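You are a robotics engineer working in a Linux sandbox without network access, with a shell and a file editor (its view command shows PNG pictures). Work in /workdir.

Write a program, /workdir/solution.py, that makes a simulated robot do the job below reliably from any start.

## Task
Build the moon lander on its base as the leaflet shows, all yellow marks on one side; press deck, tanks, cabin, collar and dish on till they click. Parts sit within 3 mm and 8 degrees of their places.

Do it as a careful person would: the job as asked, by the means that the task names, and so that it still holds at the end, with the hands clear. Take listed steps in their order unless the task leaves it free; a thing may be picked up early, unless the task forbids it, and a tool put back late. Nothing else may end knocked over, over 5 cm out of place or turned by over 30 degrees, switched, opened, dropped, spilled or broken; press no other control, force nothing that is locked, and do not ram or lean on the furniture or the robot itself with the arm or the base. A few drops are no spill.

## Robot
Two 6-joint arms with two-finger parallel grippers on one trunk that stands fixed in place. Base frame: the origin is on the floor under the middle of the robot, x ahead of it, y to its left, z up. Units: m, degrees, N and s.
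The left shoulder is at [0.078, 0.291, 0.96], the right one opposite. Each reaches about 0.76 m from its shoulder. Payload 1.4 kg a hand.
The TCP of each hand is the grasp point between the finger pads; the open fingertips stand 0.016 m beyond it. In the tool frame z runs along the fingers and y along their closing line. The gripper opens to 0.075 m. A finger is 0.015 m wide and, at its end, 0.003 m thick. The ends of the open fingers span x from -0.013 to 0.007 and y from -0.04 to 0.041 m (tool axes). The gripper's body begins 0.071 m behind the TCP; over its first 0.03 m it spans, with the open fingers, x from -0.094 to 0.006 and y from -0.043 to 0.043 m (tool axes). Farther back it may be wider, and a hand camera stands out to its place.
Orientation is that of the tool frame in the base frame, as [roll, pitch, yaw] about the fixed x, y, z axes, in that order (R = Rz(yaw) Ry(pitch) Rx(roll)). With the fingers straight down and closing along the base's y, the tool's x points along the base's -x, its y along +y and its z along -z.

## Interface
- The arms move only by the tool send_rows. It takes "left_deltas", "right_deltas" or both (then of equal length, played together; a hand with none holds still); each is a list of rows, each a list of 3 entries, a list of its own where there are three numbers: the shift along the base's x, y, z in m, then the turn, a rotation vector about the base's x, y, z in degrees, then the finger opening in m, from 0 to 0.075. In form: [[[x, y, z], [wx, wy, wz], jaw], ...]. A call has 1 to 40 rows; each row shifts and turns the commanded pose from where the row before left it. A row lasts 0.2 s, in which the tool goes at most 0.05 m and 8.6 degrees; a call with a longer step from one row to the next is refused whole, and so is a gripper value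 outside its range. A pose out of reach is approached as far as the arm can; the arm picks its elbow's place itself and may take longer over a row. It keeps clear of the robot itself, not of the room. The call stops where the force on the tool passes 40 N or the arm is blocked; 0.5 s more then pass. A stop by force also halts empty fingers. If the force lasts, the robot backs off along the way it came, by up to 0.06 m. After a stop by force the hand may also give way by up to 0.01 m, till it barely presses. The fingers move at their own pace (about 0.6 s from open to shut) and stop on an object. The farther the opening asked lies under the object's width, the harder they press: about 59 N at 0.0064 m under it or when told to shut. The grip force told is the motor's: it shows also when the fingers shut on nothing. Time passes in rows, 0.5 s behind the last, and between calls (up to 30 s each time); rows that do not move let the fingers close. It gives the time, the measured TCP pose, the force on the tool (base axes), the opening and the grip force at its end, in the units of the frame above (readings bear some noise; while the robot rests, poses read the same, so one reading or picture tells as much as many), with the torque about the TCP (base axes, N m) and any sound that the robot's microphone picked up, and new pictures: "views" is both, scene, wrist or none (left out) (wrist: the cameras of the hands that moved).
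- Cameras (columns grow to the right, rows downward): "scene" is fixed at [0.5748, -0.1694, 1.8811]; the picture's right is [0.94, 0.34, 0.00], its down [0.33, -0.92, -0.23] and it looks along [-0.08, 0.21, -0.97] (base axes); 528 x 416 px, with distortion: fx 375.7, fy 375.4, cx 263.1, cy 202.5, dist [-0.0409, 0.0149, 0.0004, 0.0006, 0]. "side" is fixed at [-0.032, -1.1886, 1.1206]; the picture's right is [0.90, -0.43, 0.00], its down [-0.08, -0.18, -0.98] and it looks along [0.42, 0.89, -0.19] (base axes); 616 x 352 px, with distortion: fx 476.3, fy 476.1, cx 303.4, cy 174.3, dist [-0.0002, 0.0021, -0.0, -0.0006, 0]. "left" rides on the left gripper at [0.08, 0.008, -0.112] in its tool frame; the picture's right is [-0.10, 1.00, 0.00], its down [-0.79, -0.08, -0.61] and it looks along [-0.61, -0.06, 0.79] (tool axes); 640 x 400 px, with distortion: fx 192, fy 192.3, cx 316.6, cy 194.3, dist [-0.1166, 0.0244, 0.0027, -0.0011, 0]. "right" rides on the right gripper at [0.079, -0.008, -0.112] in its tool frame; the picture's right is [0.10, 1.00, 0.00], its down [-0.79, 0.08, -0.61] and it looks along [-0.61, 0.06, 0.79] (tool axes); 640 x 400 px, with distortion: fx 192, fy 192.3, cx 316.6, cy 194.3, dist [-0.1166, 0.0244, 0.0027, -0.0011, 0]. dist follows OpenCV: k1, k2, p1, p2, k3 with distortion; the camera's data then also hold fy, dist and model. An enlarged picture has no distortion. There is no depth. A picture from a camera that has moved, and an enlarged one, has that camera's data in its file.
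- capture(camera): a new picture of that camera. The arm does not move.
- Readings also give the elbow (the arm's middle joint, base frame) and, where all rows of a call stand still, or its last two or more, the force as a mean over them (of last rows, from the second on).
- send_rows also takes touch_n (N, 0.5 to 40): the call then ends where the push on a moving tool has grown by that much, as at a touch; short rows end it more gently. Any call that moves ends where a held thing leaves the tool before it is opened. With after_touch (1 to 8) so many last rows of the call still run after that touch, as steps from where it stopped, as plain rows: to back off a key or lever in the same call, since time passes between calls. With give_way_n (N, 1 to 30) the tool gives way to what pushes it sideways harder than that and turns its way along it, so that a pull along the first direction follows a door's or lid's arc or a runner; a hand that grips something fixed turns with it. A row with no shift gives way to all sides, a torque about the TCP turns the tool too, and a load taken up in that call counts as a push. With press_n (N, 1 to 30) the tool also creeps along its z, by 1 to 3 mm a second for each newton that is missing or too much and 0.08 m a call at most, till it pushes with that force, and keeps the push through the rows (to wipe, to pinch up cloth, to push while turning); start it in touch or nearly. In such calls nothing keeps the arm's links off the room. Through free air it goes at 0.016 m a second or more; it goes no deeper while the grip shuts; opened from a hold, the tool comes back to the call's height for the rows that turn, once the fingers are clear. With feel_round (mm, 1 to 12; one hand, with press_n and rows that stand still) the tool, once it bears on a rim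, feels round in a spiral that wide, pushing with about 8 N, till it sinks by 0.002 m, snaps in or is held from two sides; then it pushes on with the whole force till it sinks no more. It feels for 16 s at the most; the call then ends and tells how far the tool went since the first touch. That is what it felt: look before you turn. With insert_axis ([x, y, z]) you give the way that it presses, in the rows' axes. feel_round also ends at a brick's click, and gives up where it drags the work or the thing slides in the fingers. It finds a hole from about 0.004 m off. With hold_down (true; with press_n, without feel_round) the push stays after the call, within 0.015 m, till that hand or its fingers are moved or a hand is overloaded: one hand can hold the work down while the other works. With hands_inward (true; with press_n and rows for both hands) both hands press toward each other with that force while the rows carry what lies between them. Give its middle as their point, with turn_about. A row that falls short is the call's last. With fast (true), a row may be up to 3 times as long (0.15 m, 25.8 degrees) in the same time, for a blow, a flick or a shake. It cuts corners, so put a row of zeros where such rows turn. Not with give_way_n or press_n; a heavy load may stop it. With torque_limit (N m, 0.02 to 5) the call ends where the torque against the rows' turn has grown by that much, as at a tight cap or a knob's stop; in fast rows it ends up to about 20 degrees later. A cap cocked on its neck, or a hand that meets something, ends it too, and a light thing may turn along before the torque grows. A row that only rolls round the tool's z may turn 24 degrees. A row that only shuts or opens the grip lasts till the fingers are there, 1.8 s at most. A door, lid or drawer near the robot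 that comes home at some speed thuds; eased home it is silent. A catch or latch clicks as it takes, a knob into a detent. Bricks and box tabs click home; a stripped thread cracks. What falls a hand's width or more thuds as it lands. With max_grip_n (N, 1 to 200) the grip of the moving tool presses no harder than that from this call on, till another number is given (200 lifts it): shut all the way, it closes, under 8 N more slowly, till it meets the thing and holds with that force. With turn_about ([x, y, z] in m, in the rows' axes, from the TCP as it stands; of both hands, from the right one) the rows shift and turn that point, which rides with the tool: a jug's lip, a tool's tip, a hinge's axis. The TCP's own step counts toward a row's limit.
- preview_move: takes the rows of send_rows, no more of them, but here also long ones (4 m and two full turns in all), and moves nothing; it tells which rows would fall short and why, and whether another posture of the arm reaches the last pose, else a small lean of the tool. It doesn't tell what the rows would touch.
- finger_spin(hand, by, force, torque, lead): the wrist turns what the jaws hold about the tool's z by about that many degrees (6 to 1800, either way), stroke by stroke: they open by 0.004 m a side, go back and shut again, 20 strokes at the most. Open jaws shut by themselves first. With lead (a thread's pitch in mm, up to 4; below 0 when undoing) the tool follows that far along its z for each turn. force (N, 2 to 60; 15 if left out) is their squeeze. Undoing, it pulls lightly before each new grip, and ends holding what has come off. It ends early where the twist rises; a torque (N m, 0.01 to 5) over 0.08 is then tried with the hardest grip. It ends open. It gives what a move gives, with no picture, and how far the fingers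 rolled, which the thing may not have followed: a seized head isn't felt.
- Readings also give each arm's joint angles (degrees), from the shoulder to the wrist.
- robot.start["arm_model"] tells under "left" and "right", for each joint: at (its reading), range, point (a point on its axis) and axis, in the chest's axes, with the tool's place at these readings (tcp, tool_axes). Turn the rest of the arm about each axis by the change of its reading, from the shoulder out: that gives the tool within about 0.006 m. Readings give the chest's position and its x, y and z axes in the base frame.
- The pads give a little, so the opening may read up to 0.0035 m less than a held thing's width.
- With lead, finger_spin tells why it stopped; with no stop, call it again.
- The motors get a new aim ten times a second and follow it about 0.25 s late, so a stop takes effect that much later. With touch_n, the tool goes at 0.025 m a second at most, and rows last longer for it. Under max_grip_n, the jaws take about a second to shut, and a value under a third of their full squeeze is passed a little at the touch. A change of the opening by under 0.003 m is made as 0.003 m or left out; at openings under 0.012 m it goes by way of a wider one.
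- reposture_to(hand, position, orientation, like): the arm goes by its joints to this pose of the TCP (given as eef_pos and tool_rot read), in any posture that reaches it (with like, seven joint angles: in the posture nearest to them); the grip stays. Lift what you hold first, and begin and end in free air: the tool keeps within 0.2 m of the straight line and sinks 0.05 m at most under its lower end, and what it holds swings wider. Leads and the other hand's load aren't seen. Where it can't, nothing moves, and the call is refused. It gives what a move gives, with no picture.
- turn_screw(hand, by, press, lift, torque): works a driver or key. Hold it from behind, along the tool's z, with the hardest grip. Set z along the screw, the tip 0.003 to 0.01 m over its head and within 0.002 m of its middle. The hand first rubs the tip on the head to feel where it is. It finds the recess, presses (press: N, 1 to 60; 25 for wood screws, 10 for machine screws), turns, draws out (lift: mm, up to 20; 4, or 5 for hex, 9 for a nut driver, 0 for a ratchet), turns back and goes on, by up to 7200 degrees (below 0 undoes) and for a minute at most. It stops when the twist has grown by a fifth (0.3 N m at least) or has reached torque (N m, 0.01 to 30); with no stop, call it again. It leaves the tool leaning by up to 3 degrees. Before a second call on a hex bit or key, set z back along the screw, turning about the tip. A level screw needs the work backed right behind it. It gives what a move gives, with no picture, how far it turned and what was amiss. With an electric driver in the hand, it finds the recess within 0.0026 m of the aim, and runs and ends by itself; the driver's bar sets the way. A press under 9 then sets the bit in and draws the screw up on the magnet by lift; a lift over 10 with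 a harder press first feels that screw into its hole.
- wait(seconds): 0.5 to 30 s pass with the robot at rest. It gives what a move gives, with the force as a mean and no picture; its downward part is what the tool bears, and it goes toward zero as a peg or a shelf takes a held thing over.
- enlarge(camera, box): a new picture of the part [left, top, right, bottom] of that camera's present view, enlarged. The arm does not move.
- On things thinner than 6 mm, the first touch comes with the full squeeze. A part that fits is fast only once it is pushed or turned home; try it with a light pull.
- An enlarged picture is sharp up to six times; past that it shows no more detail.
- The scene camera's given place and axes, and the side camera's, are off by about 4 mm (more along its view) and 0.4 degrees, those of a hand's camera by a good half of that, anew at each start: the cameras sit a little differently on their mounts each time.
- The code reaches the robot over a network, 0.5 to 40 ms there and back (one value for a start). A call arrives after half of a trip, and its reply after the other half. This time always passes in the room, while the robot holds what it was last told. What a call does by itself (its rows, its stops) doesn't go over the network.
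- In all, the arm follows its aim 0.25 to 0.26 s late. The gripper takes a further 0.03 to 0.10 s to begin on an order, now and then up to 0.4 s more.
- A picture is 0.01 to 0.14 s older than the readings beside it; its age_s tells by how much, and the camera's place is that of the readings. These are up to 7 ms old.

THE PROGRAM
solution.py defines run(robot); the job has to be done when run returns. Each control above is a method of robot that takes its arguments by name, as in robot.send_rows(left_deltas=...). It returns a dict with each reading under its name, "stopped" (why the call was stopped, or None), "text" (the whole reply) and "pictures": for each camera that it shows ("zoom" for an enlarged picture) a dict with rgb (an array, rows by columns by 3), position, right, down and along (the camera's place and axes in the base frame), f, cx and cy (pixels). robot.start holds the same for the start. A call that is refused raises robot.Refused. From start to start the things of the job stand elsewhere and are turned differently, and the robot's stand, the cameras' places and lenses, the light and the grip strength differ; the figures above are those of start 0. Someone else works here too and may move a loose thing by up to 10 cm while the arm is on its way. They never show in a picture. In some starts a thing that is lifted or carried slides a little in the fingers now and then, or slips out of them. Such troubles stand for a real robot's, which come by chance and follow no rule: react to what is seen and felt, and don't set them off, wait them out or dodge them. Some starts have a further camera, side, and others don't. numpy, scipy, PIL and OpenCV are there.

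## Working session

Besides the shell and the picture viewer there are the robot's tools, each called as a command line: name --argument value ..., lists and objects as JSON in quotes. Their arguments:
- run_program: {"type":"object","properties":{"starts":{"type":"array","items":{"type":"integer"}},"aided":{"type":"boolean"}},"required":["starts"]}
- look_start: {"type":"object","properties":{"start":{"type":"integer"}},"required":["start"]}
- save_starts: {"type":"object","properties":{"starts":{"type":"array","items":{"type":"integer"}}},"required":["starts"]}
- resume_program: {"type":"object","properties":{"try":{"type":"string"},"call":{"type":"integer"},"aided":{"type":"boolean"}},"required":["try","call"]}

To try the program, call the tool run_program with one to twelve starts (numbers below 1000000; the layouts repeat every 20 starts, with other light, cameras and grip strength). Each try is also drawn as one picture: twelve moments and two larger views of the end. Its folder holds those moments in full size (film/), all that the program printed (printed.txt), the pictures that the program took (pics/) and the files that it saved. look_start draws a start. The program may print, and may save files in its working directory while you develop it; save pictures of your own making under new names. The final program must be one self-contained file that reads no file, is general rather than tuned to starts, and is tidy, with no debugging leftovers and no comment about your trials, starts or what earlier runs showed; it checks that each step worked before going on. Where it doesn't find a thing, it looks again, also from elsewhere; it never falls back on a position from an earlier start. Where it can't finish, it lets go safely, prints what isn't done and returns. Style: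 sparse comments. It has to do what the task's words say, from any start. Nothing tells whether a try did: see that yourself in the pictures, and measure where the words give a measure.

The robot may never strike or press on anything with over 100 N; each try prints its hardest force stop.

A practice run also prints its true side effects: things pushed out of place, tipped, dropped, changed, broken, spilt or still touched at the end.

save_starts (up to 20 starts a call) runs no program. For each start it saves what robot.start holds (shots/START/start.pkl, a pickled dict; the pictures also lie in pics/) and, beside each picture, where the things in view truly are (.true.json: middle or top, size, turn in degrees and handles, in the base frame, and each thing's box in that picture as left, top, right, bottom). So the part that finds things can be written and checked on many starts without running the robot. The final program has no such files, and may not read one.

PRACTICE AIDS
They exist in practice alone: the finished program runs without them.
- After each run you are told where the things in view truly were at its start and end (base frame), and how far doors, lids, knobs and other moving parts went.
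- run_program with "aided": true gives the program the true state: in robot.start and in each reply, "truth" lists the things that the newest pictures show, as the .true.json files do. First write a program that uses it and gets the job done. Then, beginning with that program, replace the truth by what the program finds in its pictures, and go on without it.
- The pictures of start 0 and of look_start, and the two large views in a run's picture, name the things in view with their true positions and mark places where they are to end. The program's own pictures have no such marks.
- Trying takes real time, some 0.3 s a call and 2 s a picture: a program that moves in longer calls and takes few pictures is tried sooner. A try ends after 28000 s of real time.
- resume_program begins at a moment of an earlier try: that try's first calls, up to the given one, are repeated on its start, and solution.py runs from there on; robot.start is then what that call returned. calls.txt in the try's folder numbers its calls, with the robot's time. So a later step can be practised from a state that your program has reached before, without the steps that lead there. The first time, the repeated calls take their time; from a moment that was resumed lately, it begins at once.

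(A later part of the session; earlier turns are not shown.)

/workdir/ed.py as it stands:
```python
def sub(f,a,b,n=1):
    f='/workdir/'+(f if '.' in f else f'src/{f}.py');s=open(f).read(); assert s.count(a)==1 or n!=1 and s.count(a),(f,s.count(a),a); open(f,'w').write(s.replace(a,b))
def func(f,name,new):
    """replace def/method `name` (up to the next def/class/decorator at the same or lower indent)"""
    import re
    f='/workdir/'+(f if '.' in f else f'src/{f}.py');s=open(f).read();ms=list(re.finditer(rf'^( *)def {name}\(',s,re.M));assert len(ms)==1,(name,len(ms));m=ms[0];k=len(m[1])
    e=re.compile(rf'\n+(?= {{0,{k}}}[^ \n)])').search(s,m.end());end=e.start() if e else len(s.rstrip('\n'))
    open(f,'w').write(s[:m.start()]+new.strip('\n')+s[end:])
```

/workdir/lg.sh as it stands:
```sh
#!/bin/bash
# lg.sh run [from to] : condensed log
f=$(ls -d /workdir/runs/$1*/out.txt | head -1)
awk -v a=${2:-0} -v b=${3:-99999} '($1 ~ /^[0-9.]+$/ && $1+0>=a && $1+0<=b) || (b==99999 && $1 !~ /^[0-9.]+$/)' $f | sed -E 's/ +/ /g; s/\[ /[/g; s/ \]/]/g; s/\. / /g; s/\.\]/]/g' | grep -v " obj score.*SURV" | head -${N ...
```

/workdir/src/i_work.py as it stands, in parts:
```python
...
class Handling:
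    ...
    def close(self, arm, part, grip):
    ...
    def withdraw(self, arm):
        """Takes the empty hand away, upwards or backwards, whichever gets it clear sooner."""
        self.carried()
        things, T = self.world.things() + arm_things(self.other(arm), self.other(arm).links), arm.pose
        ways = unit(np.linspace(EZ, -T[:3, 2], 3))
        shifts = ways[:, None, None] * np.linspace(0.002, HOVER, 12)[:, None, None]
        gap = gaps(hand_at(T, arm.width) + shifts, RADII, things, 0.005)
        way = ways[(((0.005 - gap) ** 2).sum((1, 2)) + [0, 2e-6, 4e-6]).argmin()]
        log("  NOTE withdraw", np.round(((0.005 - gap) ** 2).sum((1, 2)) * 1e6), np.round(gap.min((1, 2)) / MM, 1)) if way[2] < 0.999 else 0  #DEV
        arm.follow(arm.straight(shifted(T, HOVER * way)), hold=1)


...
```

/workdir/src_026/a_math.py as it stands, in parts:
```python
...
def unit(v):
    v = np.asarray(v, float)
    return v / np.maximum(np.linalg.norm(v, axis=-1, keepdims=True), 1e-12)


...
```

View /workdir/v/a.png

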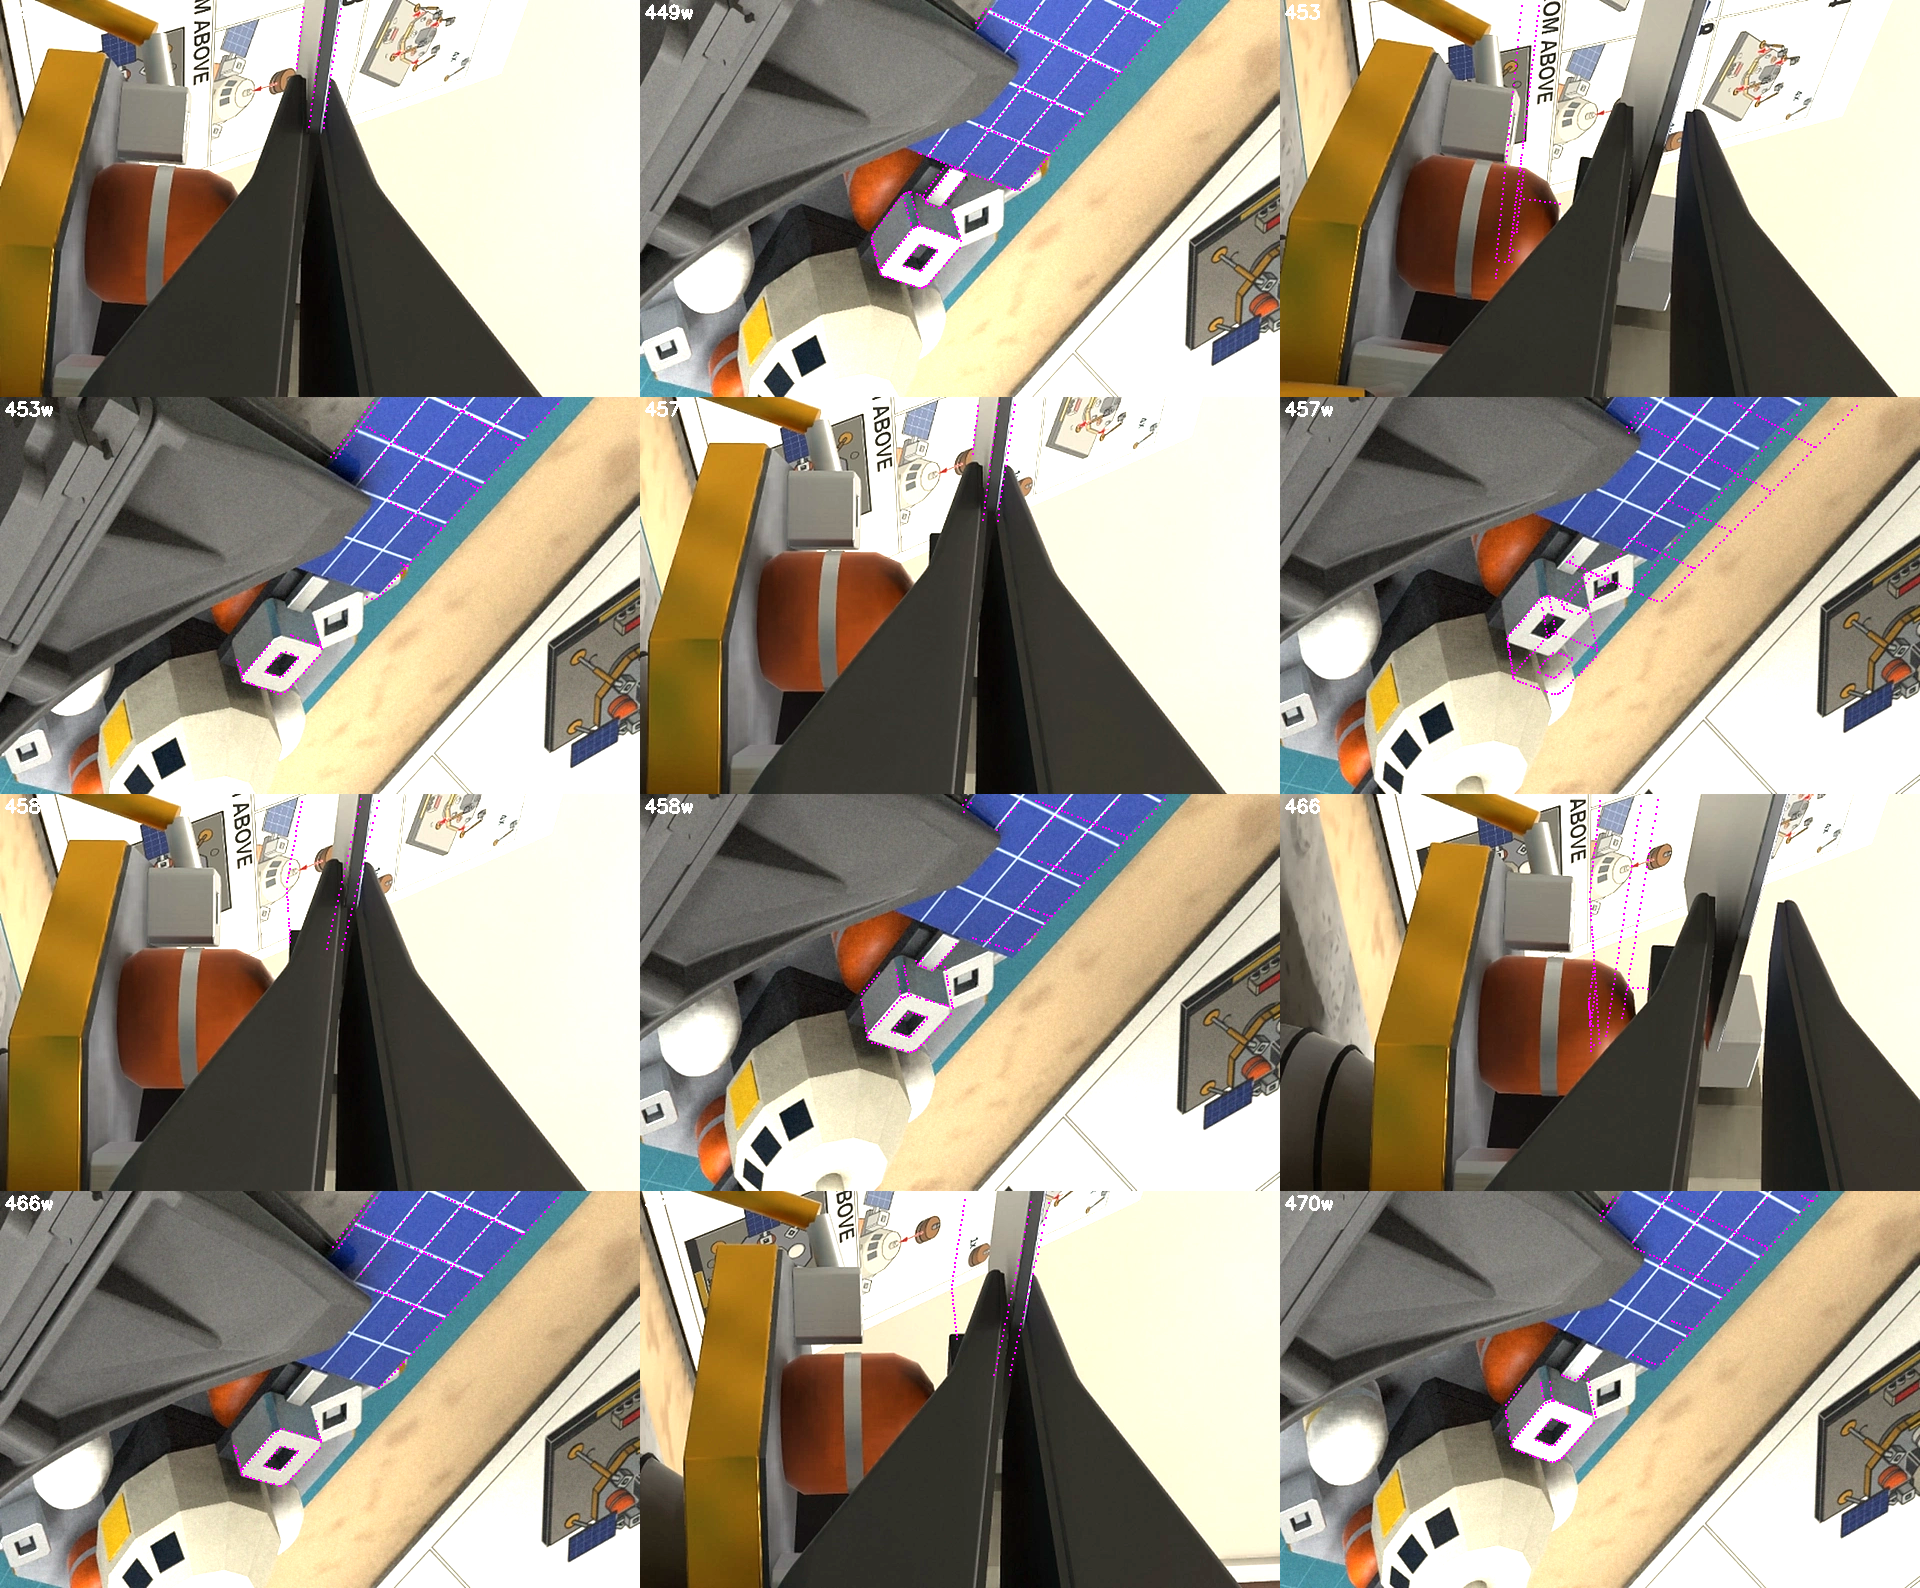

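```bash
cd /workdir && grep -h "NOTE withdraw" runs/02[2-7]_*/out.txt runs/038_*/out.txt | cut -c1-140 | head -40; echo; grep -H "== wing fit" runs/02[2-7]_*/out.txt runs/038_*/out.txt | grep -v "grip \[ *-\?[0-9]\." | cut -c1-170
```

```text
 653.0   NOTE withdraw [17.  9.  9.] [3.2 3.4 3.4]
1079.7   NOTE withdraw [398. 329. 172.] [-5.2 -4.9 -0. ]
1176.3   NOTE withdraw [161. 169.  97.] [-3.4 -2.6  0.9]
 619.1   NOTE withdraw [20. 14. 15.] [3.  3.1 3. ]
 702.1   NOTE withdraw [16. 12. 13.] [3.2 3.2 3.2]
1072.0   NOTE withdraw [18. 16. 15.] [3.  3.1 3.1]
1126.9   NOTE withdraw [31. 29. 29.] [2.5 2.6 2.5]
 673.6   NOTE withdraw [21. 17. 15.] [3.1 3.1 3.1]
 734.3   NOTE withdraw [16. 12. 11.] [3.2 3.3 3.3]
 788.0   NOTE withdraw [35. 32. 31.] [2.4 2.3 2.3]
1119.7   NOTE withdraw [11.  8.  8.] [3.4 3.4 3.4]
 316.2   NOTE withdraw [21. 19. 16.] [2.9 2.9 3. ]
 730.2   NOTE withdraw [24. 22. 20.] [2.9 2.9 2.8]
 787.2   NOTE withdraw [86. 68. 61.] [1.4 1.5 1.4]
 414.5   NOTE withdraw [20. 17. 17.] [2.4 2.4 2.4]
 603.7   NOTE withdraw [20. 17. 15.] [3.  2.9 3. ]
 842.7   NOTE withdraw [81. 59. 50.] [1.4 1.4 1.4]
 875.3   NOTE withdraw [97. 95. 89.] [1.3 1.3 1.3]
 642.4   NOTE withdraw [33. 30. 30.] [2.3 2.2 2.2]
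 818.8   NOTE withdraw [23. 21. 21.] [2.8 2.7 2.7]
 827.3   NOTE withdraw [55. 51. 47.] [2.1 2.1 2.1]
1151.5   NOTE withdraw [20. 18. 16.] [2.9 2.9 3. ]
 231.5   NOTE withdraw [30. 29. 25.] [2.8 2.8 2.8]
 707.9   NOTE withdraw [26. 12. 10.] [2.2 2.7 3.1]
1238.8   NOTE withdraw [384. 249.  83.] [-6.4 -3.9  1.3]
1339.8   NOTE withdraw [153. 179.  59.] [-3.1 -3.   1.9]
 758.6   NOTE withdraw [18. 15. 14.] [3.1 3.1 3.1]
 476.5   NOTE withdraw [16. 12. 12.] [2.7 2.7 2.7]
 760.0   NOTE withdraw [23. 21. 21.] [2.9 2.8 2.8]
1225.8   NOTE withdraw [22. 18. 16.] [2.9 3.  3. ]
 493.0   NOTE withdraw [13. 10.  9.] [2.8 2.8 2.9]
 596.7   NOTE withdraw [15. 13. 14.] [3.  3.  2.9]
 616.5   NOTE withdraw [18. 15. 14.] [2.9 2.9 2.9]
 500.4   NOTE withdraw [188. 140. 129.] [-4.  -3.3 -3.4]
 737.2   NOTE withdraw [21. 19. 19.] [2.9 2.8 2.8]
 915.3   NOTE withdraw [70. 41. 33.] [1.8 2.  2.2]
1240.7   NOTE withdraw [404. 313. 139.] [-5.7 -4.7  0.4]
 827.5   NOTE withdraw [26. 22. 21.] [2.7 2.7 2.7]
 953.2   NOTE withdraw [16. 14. 13.] [3.1 3.  3. ]
1204.5   NOTE withdraw [135. 143.  23.] [-2.4 -2.4  2.7]

runs/026_start107/out.txt:1049.1 == wing fit left 0.4 q [ 10.  61. 108. -78.  63.  94.] grip [42. 22.  1.] [-0.6 -0.8 -0. ] [ 0.  0. -1.] call 791
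runs/026_start107/out.txt:1148.6 == wing fit left 0.8 q [ 50.  89.  40. -37. 151. -84.] grip [ 36. -24.   1.] [-0.2  1.  -0. ] [-0.  0.  1.] call 857
runs/026_start112/out.txt:1066.7 == wing fit left 0.1 q [ 31.  53.  57.  43.  52. -49.] grip [10.  0. 21.] [-0.7 -0.  -0.7] [ 0. -1. -0.] call 839
runs/027_start116/out.txt:1203.9 == wing fit left 0.1 q [ 12.  63. 106. -74.  65.  88.] grip [42. 23.  1.] [-0.6 -0.8 -0. ] [ 0.  0. -1.] call 931
runs/027_start116/out.txt:1309.4 == wing fit left 1.0 q [ 45.  73.  78. -59. 143.  89.] grip [ 38. -22.   1.] [-0.1  1.   0. ] [ 0.  0. -1.] call 1006
runs/038_start122/out.txt:1037.0 == wing fit right 1.1 q [ 50.  73.  77. -65. 145.  89.] grip [38. 22.  1.] [-0.1 -1.   0. ] [-0.  0.  1.] call 803
runs/038_start122/out.txt:1208.6 == wing fit left 0.1 q [  1.  66.  93. -70.  45.  88.] grip [40. 23.  1.] [-0.6 -0.8 -0. ] [ 0.  0. -1.] call 935
runs/038_start123/out.txt:1170.7 == wing fit left 0.9 q [ 52.  88.  41. -43. 155. -90.] grip [ 38. -22.   1.] [-0.2  1.  -0. ] [-0.  0.  1.] call 831
runs/038_start123/out.txt:1260.7 == wing fit right 0.8 q [ 53.  85.  47. -45. 156. -88.] grip [36. 22.  1.] [-0.2 -1.  -0. ] [ 0. -0. -1.] call 895
runs/038_start124/out.txt:1075.1 == wing fit right 0.2 q [ 24.  64. 101. -75.  78.  91.] grip [ 41. -21.   1.] [-0.6  0.8 -0. ] [-0.  0.  1.] call 817
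runs/038_start124/out.txt:1184.6 == wing fit right 0.9 q [ 53.  85.  49. -46. 150.  90.] grip [41. 24.  1.] [-0.1 -1.  -0. ] [-0. -0.  1.] call 894
runs/038_start125/out.txt:1193.7 == wing fit right 0.4 q [ 48.  77.  67. -52. 149. -90.] grip [36. 23.  1.] [-0.2 -1.  -0. ] [ 0.  0. -1.] call 860
runs/038_start125/out.txt:1275.0 == wing fit left 0.9 q [ 50.  73.  76. -63. 147.  92.] grip [ 38. -23.   1.] [-0.1  1.  -0. ] [ 0. -0. -1.] call 917
runs/038_start127/out.txt:1157.5 == wing fit left 1.0 q [ 50.  91.  37. -37. 152. -85.] grip [ 37. -24.   1.] [-0.2  1.  -0. ] [-0. -0.  1.] call 872
runs/038_start127/out.txt:1250.1 == wing fit left 0.4 q [ 10.  62. 107. -78.  62.  95.] grip [41. 21.  1.] [-0.6 -0.8 -0. ] [ 0.  0. -1.] call 932
```

```bash
cd /workdir && cat src/g_plan.py
```

```text
# ---------------------------------------------------------------- planning

HOVER = 0.035
SLACKS = ((0.011, 0.0), (0.007, 0.3), (0.004, 1.1), (0.0025, 2.8))
LETTING_GO = ((0.0035, 0.0), (0.0017, 1.5))
SETTING_DOWN, HANDING_OVER = 4.0, 5.0


def awkward(q):
    """The cost of postures that come near the ends of the joints."""
    room = np.minimum(q - LOW, HIGH - q)
    cost = 2 * (np.maximum(1 - room / [10, 15, 32, 18, 55, 18], 0) ** 2).sum(-1)
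    return np.where((room > 0).all(-1), cost, np.inf)


def access(arm, T, width, things, slacks, rise=HOVER, force=0.0):
    """The cost of bringing the tool down to each pose and shutting it there, and the opening with which to do it."""
    shape = T.shape[:-2]
    T, width = T.reshape(-1, 4, 4), np.broadcast_to(width, shape).ravel()
    q = arm.joints_for(T)
    reach = np.maximum(awkward(q), awkward(arm.joints_for(shifted(T, rise * EZ))))
    live = np.flatnonzero(np.isfinite(reach))
    if force and len(live):
        pressing = q[live] + windup(arm.side, q[live], T[live, :3, 3], -force * EZ)
        reach[live] = np.maximum(reach[live], awkward(pressing) / 2)
    ways = np.linspace(0, rise, 3)[:, None, None] * np.tile(EZ, (len(T), 1))
    shut, cost, opening = np.zeros(len(T)), np.full(len(T), np.inf), width.copy()
    shut[live] = crowding(T[live], width[live], things, ways[:1, live])
    for slack, extra in slacks:
        live = np.flatnonzero(reach + extra + np.maximum(shut, 1.0) < cost)
        wide = np.minimum(width[live] + 2 * slack, WIDEST)
        new = reach[live] + extra + np.maximum(shut[live], crowding(T[live], wide, things, ways[:, live]))
        better = new < cost[live]
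        cost[live[better]], opening[live[better]] = new[better], wide[better]
    return cost.reshape(shape), opening.reshape(shape)


def backed(T, by=HOVER):
    return shifted(T, -by * T[..., :3, 2])


@functools.cache
def meeting_poses():
    """Poses in the air between the arms at which a part may change hands."""
    R = Rotation.random(2400, random_state=0).as_matrix()
    return frame(R, np.array([[0.36, 0, 0.98], [0.42, 0, 0.98], [0.42, 0, 1.04]])[np.arange(len(R)) % 3])


def meeting_costs(side, grip):
    """For each meeting pose, the cost for an arm of holding the part there and of backing away."""
    T = meeting_poses() @ grip.T
    balls = hand_at(T, WIDEST, SIDES == 0) - RADII[SIDES == 0, None]
    free = (balls[..., 2].min(1) > 0.9) & (balls[..., 0].min(1) > 0.18)
    cost = np.maximum(awkward(posture(side, T)), awkward(posture(side, backed(T))))
    return np.where(free, cost + (side * T[:, 1, 2] - 1) ** 2 / 2, np.inf).astype(np.float32)


def sharing_costs(kind, held, offered):
    """The cost of taking a part with each offered grip while the other hand holds it."""
    T, width = np.array([g.T for g in offered]), np.array([g.width for g in offered])
    ways = -np.linspace(0, HOVER, 3)[:, None, None] * T[:, :3, 2]
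    other = [Thing(shape, U) for shape, U in hand_shapes(held.T, held.width + 0.008)]
    cost = crowding(T, width + 0.012, other, ways, 0.003, 0.012) / 2
    live = np.flatnonzero(np.isfinite(cost))
    cost[live] += crowding(T[live], width[live] + 0.012, [Thing(kind.shape, np.eye(4))], ways[:, live])
    eyes = apply(T[live], EYE[None])[:, 0] + ways[::2, live]
    for target, extra in ((T[live, :3, 3], 3.0), (kind.shape.centre[None], 1.0)):
        cost[live] += extra * hidden(eyes, target, other).sum(0)
    return cost


@functools.cache
def meetings(kind):
    """The grips with which a hand can take the part in the air, and what is known of them beforehand."""
    spins = kind.spins[::max(kind.ways // 4, 1)]
    offered = [Grip(S @ g.T, g.width, g.cost, g.firm) for S in spins for g in kind.grips]
    costs = {side: np.array([meeting_costs(side, g) for g in offered]) for side in (-1, 1)}
    pairs = {side: np.array([(costs[side][k] + costs[-side]).min(1) for k in range(len(kind.grips))]) for side in costs}
    sharing = np.array([sharing_costs(kind, g, offered) for g in kind.grips])
    return offered, costs, {side: pairs[side] + sharing for side in pairs}


def vantage(arm, holder, seat, world):
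    """The pose from which the free arm sees best what the holder cannot: how far from its camera the part is."""
    part, T = holder.part, raised(seat, holder.part.kind.peg + 0.003)
    bearing, slope, aside, distance = np.array(list(itertools.product(
        range(-120, 121, 12), (8, 18, 30, 45), (-30, 0, 30), (0.27, 0.33, 0.4)))).T
    R = turn(EZ, bearing + aside) @ turn(EY, slope + 12) @ FLANGE
    eyes = T[:3, 3] - distance[:, None] * (turn(EZ, bearing) @ turn(EY, slope) @ EX)
    poses = frame(R, eyes - R @ arm.mount[:3, 3])
    q = arm.joints_for(poses)
    cost = np.where(eyes[:, 2] > world.mat.T[2, 3] + 0.11, awkward(q) + abs(aside) / 150 - 4 * distance, np.inf)
    live = np.flatnonzero(cost < 2)
    things = world.things(part) + arm_things(holder, holder.nearest(seat @ holder.grip.T))
    things += arm_things(holder, holder.nearest(raised(T, HOVER) @ holder.grip.T))
    still = np.zeros((1, len(live), 3))
    cost[live] += crowding(poses[live], np.full(len(live), arm.width), things, still, 0.05, 0.09)
    cost[live[gaps(forearm(arm.side, q[live]), np.zeros(5), things, 0.09).min(1) < 0.09]] = np.inf
    sight = unit(T[:3, 3] - apply(T @ holder.grip.T, holder.mount[:3, 3]))
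    blockers = [(shape, U, MM) for shape, U in hand_shapes(T @ holder.grip.T, holder.width)]
    blockers += [(thing.shape, thing.T, 0) for thing in [world.base] + world.fitted()]
    lens, best = copy.copy(arm.lens), (-1, None)
    for k in np.argsort(cost)[:min(150, np.sum(cost < 2))]:
        lens.T = poses[k] @ arm.mount
        index, uv, normal = visible_edges(lens, part.shape, T, blockers, 0.7)
        points = part.shape.points[index]
        across = np.sum((lens.pixels(apply(T, points) + MM * sight) - uv) * normal, 1)
        shown = across ** 2 @ np.exp(-norm(points) / 0.04)
        best = max(best, (np.log(shown + 1e-6) - cost[k], poses[k]), key=lambda pair: pair[0])
    log("  vantage", round(best[0], 1), np.sum(cost < 2), best[1] is not None and np.round(arm.joints_for(best[1])))  #DEV
    return best[1]


@dataclass
class Move:
    """One step for a part: the grip is in the axes of the part at its pose T."""
    verb: str
    cost: float
    arm: Arm = None
    T: np.ndarray = None
    grip: Grip = None
    opening: float = WIDEST
    seat: int = None


class Plan:
    """The cheapest way to a seat from every grip, setting the part down or handing it over where needed.
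    A part whose turn has not come is only put aside, away from those that are due."""

    def __init__(self, world, arms, part, failed, due):
        self.world, self.arms, self.part, self.kind, self.failed = world, arms, part, part.kind, failed
        self.aside = part.kind.name not in due
        self.shunned = [other.centre for other in world.loose(due) + [part]] * self.aside
        self.things, self.others = world.things(part), [other for other in world.loose() if other is not part]
        self.grips = np.array([g.T for g in self.kind.grips])
        self.widths, self.costs, firm = np.array([(g.width, g.cost, g.firm) for g in self.kind.grips]).T
        self.value = {arm: np.full(len(firm), np.inf) for arm in arms}
        if not self.aside:
            self.numbers, seats = zip(*world.seats(self.kind).items())
            self.seats = np.array(seats)[:, None] @ self.kind.spins
            points = apply(self.seats[:, 0], self.kind.shape.sample(200))
            self.covering = gaps(points, np.zeros(points.shape[1]), self.others, 0.001) < 0.001
            for arm in arms:
                cost, _ = self.fitting(arm, self.grips[firm > 0], self.widths[firm > 0])
                self.value[arm][firm > 0] = cost.min((0, 1))
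        self.places, self.regrips, self.handing, self.pinching = [], None, False, False

    def blamed(self, arm, T):
        """An extra cost for poses of the tool like those at which a move has failed."""
        cost = np.zeros(T.shape[:-2])
        for who, U in self.failed:
            if who is arm:
                apart = T - U
                cost += 2 * np.exp(-norm(apart[..., :3, 3]) / 0.03 - norm(norm(apart[..., :3, :3])) / 0.6)
        return cost

    def fitting(self, arm, grips, widths):
        T = self.seats[:, :, None] @ grips
        cost, opening = access(arm, T, widths, self.things, LETTING_GO, self.kind.peg + 0.025, 28 * self.kind.clicks)
        live = np.isfinite(cost)
        eyes, mouths = apply(T[live], EYE[None])[:, 0], np.broadcast_to(self.seats[:, :, None], T.shape)[live][:, :3, 3]
        cost[live] += 2 * hidden(eyes + self.kind.peg * EZ, mouths + (self.kind.peg + 0.002) * EZ, self.things)
        cost[self.covering.any(1)] = np.inf
        return cost + self.blamed(arm, T) + self.blamed(arm, grips), opening

    def reaching(self, arm, places, grips, widths):
        """Costs and openings by place, spin and grip for a part that lies in each place."""
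        held = self.kind.spins[:, None] @ grips
        cost = np.full((len(places),) + held.shape[:2], np.inf)
        opening, floor = cost.copy(), self.world.table.corners[:, 2].max() - self.world.table.give
        for rest in np.unique(places[:, 2].round(4), axis=0):
            same = np.flatnonzero((places[:, 2].round(4) == rest).all(1))
            T, width = (places[same[0]] @ held).reshape(-1, 4, 4), np.tile(widths, len(held))
            k = np.flatnonzero((T[:, 2, 2] < -0.3) & ((hand_at(T, width)[..., 2] - RADII).min(1) > floor))
            ways = np.linspace(0, HOVER, 3)[:, None, None] * np.tile(EZ, (len(k), 1))
            lying = Thing(self.kind.shape, places[same[0]])
            own = crowding(T[k], np.minimum(width[k] + 0.008, WIDEST), [lying], ways, easy=0.003)
            k, own = k[np.isfinite(own)], own[np.isfinite(own)]
            tools = places[same, None] @ held.reshape(-1, 4, 4)[k]
            found, wide = access(arm, tools, width[k], self.things, SLACKS)
            index = (same[:, None],) + np.unravel_index(k, held.shape[:2])
            cost[index], opening[index] = found + own + 2 * T[k, 2, 1] ** 2 + self.blamed(arm, tools), wide
        return cost, opening

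    def widen(self):
        """Adds the next sort of detour; tells whether there was one left."""
        if self.regrips is None:
            clearings = self.world.clearings(self.part, self.shunned)
            for point, yaw in itertools.product(clearings, range(0, 360, 360 if self.kind.round else 15)):
                R = turn(EZ, yaw) @ self.kind.rests[0]
                foot = np.r_[(R @ self.kind.shape.centre)[:2], (self.kind.shape.corners @ R[2]).min()]
                self.places.append(frame(R, point - foot))
            self.places = np.array(self.places).reshape(-1, 4, 4)
            self.regrips = {arm: self.reaching(arm, self.places, self.grips, self.widths)[0].min(1)
                            for arm in self.arms}
        elif not self.handing:
            self.handing = True
        else:
            self.pinching, was = True, self.pinching
            return not was
        for _ in range(4):
            self.onward = np.min([self.regrips[arm] + self.costs + (0 if self.aside else self.value[arm])
                                  for arm in self.arms], (0, 2))
            for arm, other in (self.arms, self.arms[::-1]):
                down = (self.regrips[arm] + self.onward[:, None]).min(0, initial=np.inf) + SETTING_DOWN
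                self.value[arm] = np.minimum(self.value[arm], down)
                if self.handing:
                    over = meetings(self.kind)[2][arm.side] + self.taken(other)
                    self.value[arm] = np.minimum(self.value[arm], over.min(1) + HANDING_OVER)
        return True

    def taken(self, arm):
        return np.resize(self.value[arm] + self.costs, len(meetings(self.kind)[0]))

    def grasps(self, arm, grips, onward):
        """Ways to pick the part up with these grips, the cheapest first."""
        T, (poses, widths, costs) = self.part.T, (np.array(v) for v in zip(*((g.T, g.width, g.cost) for g in grips)))
        cost, opening = (v[0] for v in self.reaching(arm, T[None], poses, widths))
        cost += costs + onward
        tools = (T @ self.kind.spins[:, None] @ poses)[np.isfinite(cost)]
        targets = np.stack([tools[:, :3, 3], np.broadcast_to(self.part.centre + 0.003 * EZ, (len(tools), 3))])
        cost[np.isfinite(cost)] += 1.2 * hidden(apply(tools, EYE[None])[:, 0], targets, self.things).sum(0)
        for spin, k in zip(*np.unravel_index(np.argsort(cost, None)[:np.isfinite(cost).sum()], cost.shape)):
            yield Move("pick", cost[spin, k], arm, T @ self.kind.spins[spin], grips[k], opening[spin, k])

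    def picks(self):
        for arm in self.arms:
            yield from itertools.islice(self.grasps(arm, self.kind.grips, self.value[arm]), 1)
            for move in itertools.islice(self.grasps(arm, self.kind.spare_grips, 0), 6 * self.pinching):
                yield replace(move, cost=move.cost + min(way.cost for way in self.onwards(arm, move.grip)))

    def onwards(self, arm, grip):
        if grip.firm and not self.aside:
            cost, opening = self.fitting(arm, grip.tipped([0, -2.5, 2.5]), [grip.width])
            k = np.unravel_index((cost + [0, 1.5, 1.5]).argmin(), cost.shape)
            yield Move("fit", cost[k], arm, self.seats[k[:2]], grip, opening[k], self.numbers[k[0]])
        if len(self.places):
            tipped = grip.tipped([0, -6, 6, -13, 13])
            cost, opening = self.reaching(arm, self.places, tipped, [grip.width] * 5)
            cost += self.onward[:, None, None] + SETTING_DOWN + [0, 1.5, 1.5, 4, 4]
            k = np.unravel_index(cost.argmin(), cost.shape)
            place = self.places[k[0]] @ self.kind.spins[k[1]]
            yield Move("set down", cost[k], arm, place, replace(grip, T=tipped[k[2]]), opening[k])
        if self.handing:
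            other = self.arms[self.arms[0] is arm]
            offered, costs, _ = meetings(self.kind)
            cost = costs[other.side] + meeting_costs(arm.side, grip)
            cost = cost + (sharing_costs(self.kind, grip, offered) + self.taken(other) + HANDING_OVER)[:, None]
            k, at = np.unravel_index(np.argpartition(cost, 400, None)[:400], cost.shape)
            cost[k, at] += self.blamed(other, meeting_poses()[at] @ np.array([offered[i].T for i in k]))
            k, at = np.unravel_index(cost.argmin(), cost.shape)
            yield Move("hand over", cost[k, at], other, meeting_poses()[at], offered[k], offered[k].width + 0.012)

    def next_move(self, holder=None):
        while True:
            moves = self.onwards(holder, holder.grip) if holder else self.picks()
            best = min(moves, key=lambda move: move.cost, default=Move("", np.inf))
            enough = 3 + SETTING_DOWN * (1 + (self.regrips is not None)) + 3 * (holder is None)
            if best.cost < enough or not self.widen():
                return best if np.isfinite(best.cost) else None

    def blockers(self):
        """What lies on the part's seats, or else the fewest neighbours without which it could be picked up."""
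        if not self.aside and self.covering.any(1).all():
            return list(itertools.compress(self.others, self.covering.any(0)))
        near = sorted(self.others, key=lambda other: norm(other.centre - self.part.centre))[:4]
        for some in itertools.chain(*(itertools.combinations(near, count) for count in (1, 2, 3, 4))):
            self.things = self.world.things(self.part, *some)
            if any(np.isfinite(move.cost) for move in self.picks()):
                return some
        return ()
```

```bash
cd /workdir && cat src/j_job.py; cat src/f_world.py
```

```text
# ---------------------------------------------------------------- the job

SEARCH_ORDER = ("deck", "cabin", "wing", "bell", "dish", "orange tank", "white tank", "rover", "collar", "leg")
LOOKOUTS = ((0.33, 0.16, 1.04, 0), (0.34, 0.42, 1.04, 15))


class Job(Steps):
    """Works through the leaflet, and gets over what goes wrong."""

    def __init__(self, robot):
        super().__init__(robot)
        self.plan, self.failed, self.stuck, self.amiss = None, [], [], []
        self.moves, self.upset = 0, False

    @property
    def holder(self):
        return next((arm for arm in self.arms if arm.part), None)

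    def search(self, camera, wide, doubted=()):
        """Adds to the world what a camera shows of the things still missing; gives the room taken by the leaflet."""
        world, whole = self.world, overview(self.robot, camera, wide, self.world.mat.T)
        if world.base:
            world.follow_base(whole)
        for kind in FIXTURES:
            for thing in [] if getattr(world, kind.name) else Scan(whole, world, [world.mat]).find(kind, 1):
                setattr(world, kind.name, Thing(thing.shape, thing.T))
        scan = Scan(whole, world, world.fixtures + world.fitted(), doubted)
        for part in world.loose():
            scan.claim(part)
        for name in SEARCH_ORDER:
            world.parts += scan.find(KINDS[name], world.missing([name]))
        world.settle_found()
        log_survey(whole, world)  #DEV
        return scan.leaflet

    def survey(self):
        """Finds the loose parts anew from above."""
        wide = take_picture(self.robot, "scene", None)
        world = self.world = self.world or World(Thing(MAT, find_mat(wide)))
        world.parts, self.plan = world.fitted() + [arm.part for arm in self.arms if arm.part], None
        world.clutter = self.search("scene", wide, world.doubted)

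    def look_again(self, names):
        """Looks with the hands' cameras, from place after place, while something is missing."""
        for (x, y, z, yaw), arm in itertools.product(LOOKOUTS, self.arms):
            if self.world.missing(names) or not (self.world.base and self.world.rack):
                self.travel(arm, frame(leaning(turn(EZ, yaw * arm.side) @ EY, -EZ, 28), (x, -y * arm.side, z)))
                self.orient(arm)
                self.search(arm.name, arm.picture())

    def begin(self):
        for arm in self.arms:
            arm.aim_at(arm.q)
            arm.follow([PARK], 0.05, hold=0)
        self.survey()
        self.look_again(KINDS)
        if not (self.world.base and self.world.rack):
            raise Hitch("the base and the rack are not both in view")
        for arm in self.arms:
            above = apply(self.world.mat.T, np.array([-0.03, -0.16 * arm.side, 0.13]))
            self.travel(arm, frame(leaning(turn(EZ, 15 * arm.side) @ EY, -EZ, 20), above), 0.05)
            self.calibrate(arm)

    def first_move(self, parts, names):
        """A move for the uppermost of the parts that can be got at. Those of other steps are only put aside."""
        for part in sorted(parts, key=lambda part: -part.centre[2]):
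            self.plan = Plan(self.world, self.arms, part, self.failed, names)
            move = self.plan.next_move(self.holder)
            if move:
                return move
            self.stuck.append(self.plan)

    def next_move(self, names):
        holder, plan, self.stuck = self.holder, self.plan, []
        if plan and (plan.part is holder.part if holder else plan.part in self.world.loose(names)):
            move = plan.next_move(holder)
            if move:
                return move
        if not holder and not self.world.loose(names):
            self.look_again(names)
        move = self.first_move([holder.part] if holder else self.world.loose(names), names)
        for plan in [] if holder else itertools.islice(self.stuck, 6):
            move = move or self.first_move(plan.blockers(), names)
        if not move:
            name = holder.part.kind.name if holder else " or ".join(names)
            if holder:
                self.lay_down(holder)
            raise Hitch(f"there is no way on with the {name}")
        return move

    def blame(self, arm, T):
        self.failed.append((arm, T))
        self.plan = None

    def advance(self, names):
        """Makes the next move. Later plans shun a move that fails, and a grip that keeps leading to detours."""
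        checkpoint(self)  #DEV
        holder, move = self.holder, self.next_move(names)
        part, self.moves = self.plan.part, self.moves + 1
        log("==", part.kind.name, move.verb, move.arm.name, round(move.cost, 1), "q", np.round(move.arm.joints_for(move.T @ move.grip.T)), "grip", np.round(move.grip.T[:3, 3] / MM), np.round(move.grip.T[:3, 2], 1), np.round(move.grip.T[:3, 1], 1), "call", self.robot.calls)  #DEV
        if holder and move.verb != "fit" and self.moves > 5:
            self.blame(holder, holder.grip.T)
        try:
            getattr(self, move.verb.replace(" ", "_"))(part, move)
        except (Hitch, ValueError):
            self.blame(move.arm, move.T @ move.grip.T)
            raise

    def recover(self):
        """Gets the hands clear, and finds out what they hold and where everything lies."""
        if self.watcher:
            self.park(self.watcher)
        for arm in sorted(self.arms, key=lambda arm: bool(arm.part)):
            if arm.part and arm.width < arm.grip.least:
                arm.part = arm.grip = None
            if not arm.part and arm.jaw < arm.width + 0.002:
                arm.set_jaw(arm.width + 0.008)
            if abs(arm.q - PARK).max() > 5:
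                with contextlib.suppress(Hitch):
                    (self.lift if arm.part else self.withdraw)(arm)
        if self.holder:
            with contextlib.suppress(Hitch):
                return self.measure_load(self.holder)
            self.lay_down(self.holder)
        self.clear_off()
        self.survey()

    def clear_off(self):
        for arm in self.arms:
            self.park(arm)

    def persist(self, step, done=lambda: True, patience=12):
        """Takes a step again and again till it is done, recovering from each hitch."""
        for _ in range(3 * patience):
            try:
                if self.upset and self.world:
                    self.recover()
                self.upset = False
                step()
            except (Hitch, ValueError) as hitch:
                log_hitch(self)  #DEV
                self.upset, patience = True, patience - 1
                if not patience:
                    raise Hitch(hitch) from None
                print("Trying again:", hitch)
            else:
                if done():
                    return
        raise Hitch("the moves lead nowhere")

    def add_part(self, names):
        count, self.failed, self.moves = len(self.world.fitted(names)), [], 0
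        self.persist(lambda: len(self.world.fitted(names)) > count or self.advance(names),
                     lambda: len(self.world.fitted(names)) > count)

    def review(self):
        """Looks the lander over from both sides, and notes the parts that are not in their places."""
        sights = {part: [] for part in self.world.fitted()}
        for arm in self.arms:
            beside = self.world.base.T[:3, 3] + [-0.15, -0.2 * arm.side, 0.22]
            self.travel(arm, frame(leaning(turn(EZ, 50 * arm.side) @ EY, -EZ, 40), beside))
            self.orient(arm)
            view = arm.picture(np.vstack([part.corners for part in sights]))
            self.locate(arm, [(view, [self.world.base, *sights])])
            for part in sights:
                sights[part].append(Sight(view, part.shape, self.blockers(arm, part)))
        self.amiss = [part for part in sights if not in_place(*self.misfit(part, sights[part])[:2])]

    def build(self):
        for names in STEPS:
            while len(self.world.fitted(names)) < sum(len(KINDS[name].seats) for name in names):
                self.add_part(names)
        self.persist(self.review, patience=3)

    def mend(self):
        """Fits those parts anew that were found amiss and can still be taken off."""
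        parts = [part for part in self.amiss if part.kind.name in ("rover", "leg", "wing")]
        if parts:
            for part in parts:
                self.world.unseat(part)
            self.upset = True
            self.build()

    def lay_down(self, arm):
        """Lowers whatever the hand holds to a free spot of the mat, and lets go of it."""
        for point in self.world.clearings(arm.part):
            T = frame(leaning(EY, -EZ, 20))
            low = np.vstack([hand_at(T, arm.width), apply(T @ inv(arm.grip.T), arm.part.shape.corners)])[:, 2].min()
            with contextlib.suppress(Hitch):
                self.travel(arm, shifted(T, point + (HOVER - low) * EZ))
                self.lift(arm, 0.003 - HOVER)
                self.let_go(arm, arm.width + 0.012)
                return self.lift(arm)

    def put_away(self):
        """Sets down what a hand still holds."""
        with contextlib.suppress(Hitch):
            self.plan = None
            self.persist(lambda: self.holder and self.advance(()), lambda: not self.holder, 2)
        if self.holder:
            self.lay_down(self.holder)

    def left_to_do(self):
        done = [part.kind.name for part in self.world.fitted() if part not in self.amiss] if self.world else []
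        return [name for name, kind in KINDS.items() for _ in kind.seats[done.count(name):]]


def run(robot):
    job = Job(robot)
    try:
        job.persist(job.begin, patience=3)
        job.build()
        job.mend()
    except Hitch as hitch:
        print("Giving up:", hitch)
    if job.world:
        job.put_away()
        with contextlib.suppress(Hitch):
            job.persist(job.clear_off, patience=3)
    left = job.left_to_do()
    print("Not fitted: " + ", ".join(left) if left else "The lander is built.")


# ---------------------------------------------------------------- the room

@dataclass(eq=False)
class Thing:
    """Something in the room. A part has a kind and, once it is fitted, the number of its seat.
    Plans may cut into the ground by its give; the hand is then kept that much higher."""
    shape: Shape
    T: np.ndarray
    kind: Kind = None
    seat: int = None
    give: float = 0.0

    @property
    def corners(self):
        return apply(self.T, self.shape.corners)

    @property
    def centre(self):
        return apply(self.T, self.shape.centre)

    def off(self, T):
        """By how much the part's middle is shifted, and the part turned, at another pose."""
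        turned = angle(self.T[:3, 2], T[:3, 2]) if self.kind.round else np.degrees(norm(between(self.T, T)[3:]))
        return np.array([norm(apply(T, self.shape.centre) - self.centre), turned])


def in_place(shift, degrees):
    return shift < 0.003 and degrees < 8


def box_thing(low, high, T=np.eye(4)):
    (x, y, _), (a, b, _) = np.add(high, low) / 2 / MM, np.subtract(high, low) / 2 / MM
    s = Shape(100.0)
    s.block("wood", a, b, low[2] / MM, high[2] / MM, x=x, y=y)
    return Thing(s.finish(), T)


def gaps(balls, radii, things, far):
    """The least gap between each set of balls and each thing, up to far."""
    sets, reach = balls.reshape(-1, len(radii), 3), radii[:, None] + far
    out = np.full((len(sets), len(things)), far)
    low, high = (sets - reach).min(1), (sets + reach).max(1)
    for k, thing in enumerate(things):
        corners = thing.corners
        a, b = corners.min(0), corners.max(0)
        rows = np.flatnonzero(((low < b) & (high > a)).all(1))
        if len(rows):
            near = sets[rows]
            i, j = np.nonzero(((near > a - reach) & (near < b + reach)).all(2))
            np.minimum.at(out[:, k], rows[i], thing.shape.distance(apply(inv(thing.T), near[i, j])) - radii[j])
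    return out.reshape(balls.shape[:-2] + (len(things),))


def arm_things(arm, q):
    """The room that an arm's hand and forearm take up in a posture."""
    hand = [Thing(*item) for item in hand_shapes(arm.pose_at(q), arm.width)]
    return hand + [Thing(LINK, frame(p=point)) for point in forearm(arm.side, q)]


def hidden(eyes, targets, things):
    """Whether something lies between each eye and its target."""
    points = targets[..., None, :] + (eyes - targets)[..., None, :] * np.linspace(0.12, 1, 16)[:, None]
    return (gaps(points, np.zeros(16), things, 0.002) < 0.002).any(-1)


def crowding(T, opening, things, ways, least=0.0008, easy=0.006):
    """The cost of having the hand at each pose, and on its way there, among the things."""
    cost, give = np.zeros(len(T)), [thing.give for thing in things]
    for first in range(0, len(T), 150):
        some = slice(first, first + 150)
        balls = hand_at(T[some], opening[some])
        gap = np.minimum(gaps(balls[None] + ways[:, some, None], RADII, things, easy).min(0) + give, easy)
        cost[some] = np.where(gap < least, np.inf, 2 * (1 - gap / easy) ** 2).sum(1)
    return cost


class World:
    """What is known of the table: its fixtures, the parts, and what merely is in the way."""

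    def __init__(self, mat, base=None, rack=None):
        self.mat, self.base, self.rack = mat, base, rack
        self.table = box_thing((-0.3, -1, -0.1), (1, 1, MAT.low[2]), mat.T)
        self.mat.give = self.table.give = 0.002
        self.room = [self.table, box_thing((-0.2, -0.43, 0.7), (0.165, 0.43, 0.885)),
                     box_thing((-1, 0.7, -0.1), (1, 0.9, 1), mat.T)]
        self.parts, self.clutter, self.doubted, self.askew = [], [], [], []

    @property
    def fixtures(self):
        return [thing for thing in (self.mat, self.base, self.rack) if thing]

    def things(self, *but):
        return [t for t in self.fixtures + self.parts + self.clutter + self.room if t not in but]

    def loose(self, names=KINDS):
        return [part for part in self.parts if part.seat is None and part.kind.name in names]

    def fitted(self, names=KINDS):
        return [part for part in self.parts if part.seat is not None and part.kind.name in names]

    def above_ground(self, T, opening):
        """The tool's pose, raised where it would touch the mat or the table."""
        return raised(T, 0.001 - gaps(hand_at(T, opening), RADII, [self.mat, self.table], 0.001).min())

    def missing(self, names):
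        return sum(len(KINDS[name].seats) for name in names) - len(self.loose(names) + self.fitted(names))

    def carrier(self, kind):
        return self.base if kind.carrier == "base" else next(iter(self.fitted([kind.carrier])), None)

    def seats(self, kind):
        """The poses of the free seats for a kind of part, by their numbers."""
        carrier, taken = self.carrier(kind), [part.seat for part in self.fitted([kind.name])]
        return {k: carrier.T @ T for k, T in enumerate(kind.seats) if carrier and k not in taken}

    def follow_base(self, view):
        """Finds the base again; if it has been pushed, so has all that is built on it."""
        built = [self.base] + self.fitted()
        sight = Sight(view, BASE, [(part.shape, part.T, 0.0) for part in built[1:]])
        found = seek([sight], self.base.T, spread(8, 5)[:, [0, 1, 5]])
        log("  NOTE base", round(found.score, 2), np.round(between(self.base.T, found.T) / MM, 1))  #DEV
        if found.score > 0.4 and norm(apply(found.T, BASE.corners) - self.base.corners).max() > 0.002:
            push = found.T @ inv(self.base.T)
            for thing in built:
                thing.T = push @ thing.T

    def settle_found(self):
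        """Counts parts as fitted that are found on their seats and need no click, unless they were just seen askew."""
        for part in self.loose():
            kind = part.kind
            for (k, T), spin in itertools.product(self.seats(kind).items(), kind.spins):
                if not kind.clicks and (kind, k) not in self.askew and in_place(*part.off(T @ spin)):
                    part.T, part.seat = T @ spin, k
        self.askew = []

    def unseat(self, part):
        self.askew.append((part.kind, part.seat))
        part.seat = None

    def clearings(self, part, shunned=(), count=10):
        """Points of the mat, well apart and away from the shunned ones, that have room for the part."""
        span = norm((part.shape.corners - part.shape.centre) @ part.kind.rests[0][:2].T).max()
        inset = min(span + 0.004, 0.042)
        x, y = np.meshgrid(*(np.arange(inset - half, half - inset, 0.008) for half in MAT.high[:2]))
        points = apply(self.mat.T, np.stack([x, y, 0 * x], -1).reshape(-1, 3))
        room = np.full(len(points), span + 0.05)
        for thing in self.things(part, self.mat, *self.room):
            outline = cv2.convexHull(thing.corners[:, :2].astype(np.float32))
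            near = np.flatnonzero(norm((points - thing.centre)[:, :2]) < thing.shape.radius + room)
            room[near] = np.minimum(room[near], [-cv2.pointPolygonTest(outline, p, True) for p in points[near, :2]])
        merit, chosen = np.where(room > span + 0.005, room - 0.03 * points[:, 0], -np.inf), []
        for point in shunned:
            merit[norm(points - point) < 0.1 + span] -= 0.1
        while len(chosen) < count and np.isfinite(merit.max()):
            chosen.append(points[merit.argmax()])
            merit[norm(points - chosen[-1]) < 0.085] = -np.inf
        return chosen
```

```bash
cd /workdir && cp -r src src_038 && python - <<'E'
from ed import *
sub('i_work','''        """Takes the empty hand away, upwards or backwards, whichever gets it clear sooner."""''',
'''        """Takes the empty hand away, upwards or backwards, but never along the line on which its fingers close."""''')
sub('i_work','''        ways = unit(np.linspace(EZ, -T[:3, 2], 3))
''','''        ways = unit(np.linspace(EZ, -T[:3, 2], 3))
        ways = ways[abs(ways @ T[:3, 1]) < 0.6]
''')
sub('i_work','''.sum((1, 2)) + [0, 2e-6, 4e-6]).argmin()]''','''.sum((1, 2)) + 2e-6 * np.arange(len(ways))).argmin()]''')
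E
N=40 ./lg.sh 038_start122 1120 1146 | cut -c1-170; ls runs/038_start122/dbg | grep state | tail -8; sed -n '/^def dev_run/,/^def /p' dev.py
```

```text
1120.2 follow right step [-0.94 0 1.12 1.25 -2.05 0] miss [0.85 -0.01 -0.83 -1.67 1.54 -0.05]
1120.2 settle [5.4 -3.8 -10.5] [-1.8 1.3 0.7]
1120.2 fit#471 cabin cam score 0.39 n 62 strain 1.0 [-0.1 -0.1 1] [0.3 -0.1 -0]
1120.2 fit#472 cabin cam score 0.29 n 134 strain 15.2 [-5.7 5.7 10.8] [-1.1 -0.8 0.4]
1120.2 fit#473 cabin cam score 0.85 n 215 strain 0.2 [-0.3 -0.2 0.1] [-0 0 0]
1120.2 fit#474 wing+wing obj score 0.53 n 432 strain 3.7 [-2 1.9 0.5] [-1 0.5 -0.2]
1120.2 STUDY [5.67 7.7 9.86] [-0.8 -1.3 -0.9] F [-5.2 -1.1 2.4] grip [29 8.8 4.7]
1122.5 pushed 4 F [-8.7 -4 10.4]
1128.0 follow right step [-0.05 -6.45 4.67 1.79 -0.04 0.03] miss [0 1.37 0.39 2.97 0.05 0.11]
1128.0 fit#475 cabin cam score 0.52 n 65 strain 2.8 [-0.2 -0.1 -2.3] [-0.1 0.3 0]
1128.0 fit#476 cabin cam score 0.84 n 156 strain 0.2 [-0.4 0 0.2] [0 0 0.1]
1128.0 fit#477 wing+wing obj score 0.25 n 408 strain 16.9 [-0.2 0.2 -3.3] [-2.2 -1.1 -8.3]
1128.0 CHECK wing 0.25 408 [6.8 8.7] [-2.2 -1.1 -8.3]
1128.0 HITCH release < fit < advance < <lambda> < persist the wing did not stay on its seat
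1128.0 route left spare 2.0 rows 18 [0 0] [0 0]
1132.9 follow left step [-77.88 -49.56 55.04 6.11 18.99 40.26] miss [0.32 -0.26 -0.81 0.57 -0.33 -0.36]
1136.9 follow right step [-0.03 -6.07 3.62 2.44 -0.03 0.02] miss [-0 1.38 0.53 4.55 -0.03 -0.07]
1136.9 route right spare 2.0 rows 36 [0 -8] [0 0]
1145.1 REPLY send_rows None ['heard: thud']
1145.1 follow right step [-105.58 -99.09 42.32 142.14 -60.47 -78.34] miss [0.5 -1.19 -0.44 -0.15 0.94 1.34]
1145.1 fit#478 mat cam score 0.61 n 8581 strain 0.6 [3.6 -0.2 -1.7] [0 0.2 0]
1145.1 fit#479 base obj score 0.72 n 610 strain 17.4 [23.5 13.2 0] [-0 0 -12.3]
1145.1 NOTE base 0.72 [23.5 13.2 0 -0 0 -214.6]
1145.1 found wing 1.8 [0.82 0.99 0] [0.6 1.27 1.27 0.23 0.06 0.06] [1.8]
1145.1 found wing 1.72 [0.83 0.95 0.06] [0.6 1.27 0.23 0.06 0.06] [1.72]
1145.1 found dish 1.76 [0.79 0.97 0] [-0.15 -0.11 1.08 0.36 0.38] [1.76]
1145.1 found collar 1.56 [0.75 0.81 0] [-0.13 -0.12 0.88 -0.24 -0.27 -0.06] [1.56]
1145.1 NOTE survey 4 loose []
1145.1 == wing pick right 7.0 q [27 53 76 37 101 45] grip [-4 0 20] [0.3 0 -1] [0 1 0] call 899
1145.1 route right spare 2.0 rows 28 [0 0] [0 0]
state803.pkl
state85.pkl
state899.pkl
state913.pkl
state935.pkl
state966.pkl
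state97.pkl
state985.pkl
def dev_run(robot,state=None,maxh=6,then=None):
    import resource
    start_log();LOG.maxh=maxh
    try:
        if state: 
            job=restore(robot,f'/workdir/runs/{state[0]}*/dbg/state{state[1]}.pkl')
            if then: then(job)
            else: job.build()
            finish(job)
        else: run(robot)
    except Abort: log("NOTE aborted")
    except Exception: log(traceback.format_exc())
    log('cpu',round(time.process_time()),'real',round(time.time()-LOG.t0),'MB',resource.getrusage(0).ru_maxrss//1024)
def adopt(robot,built):
```

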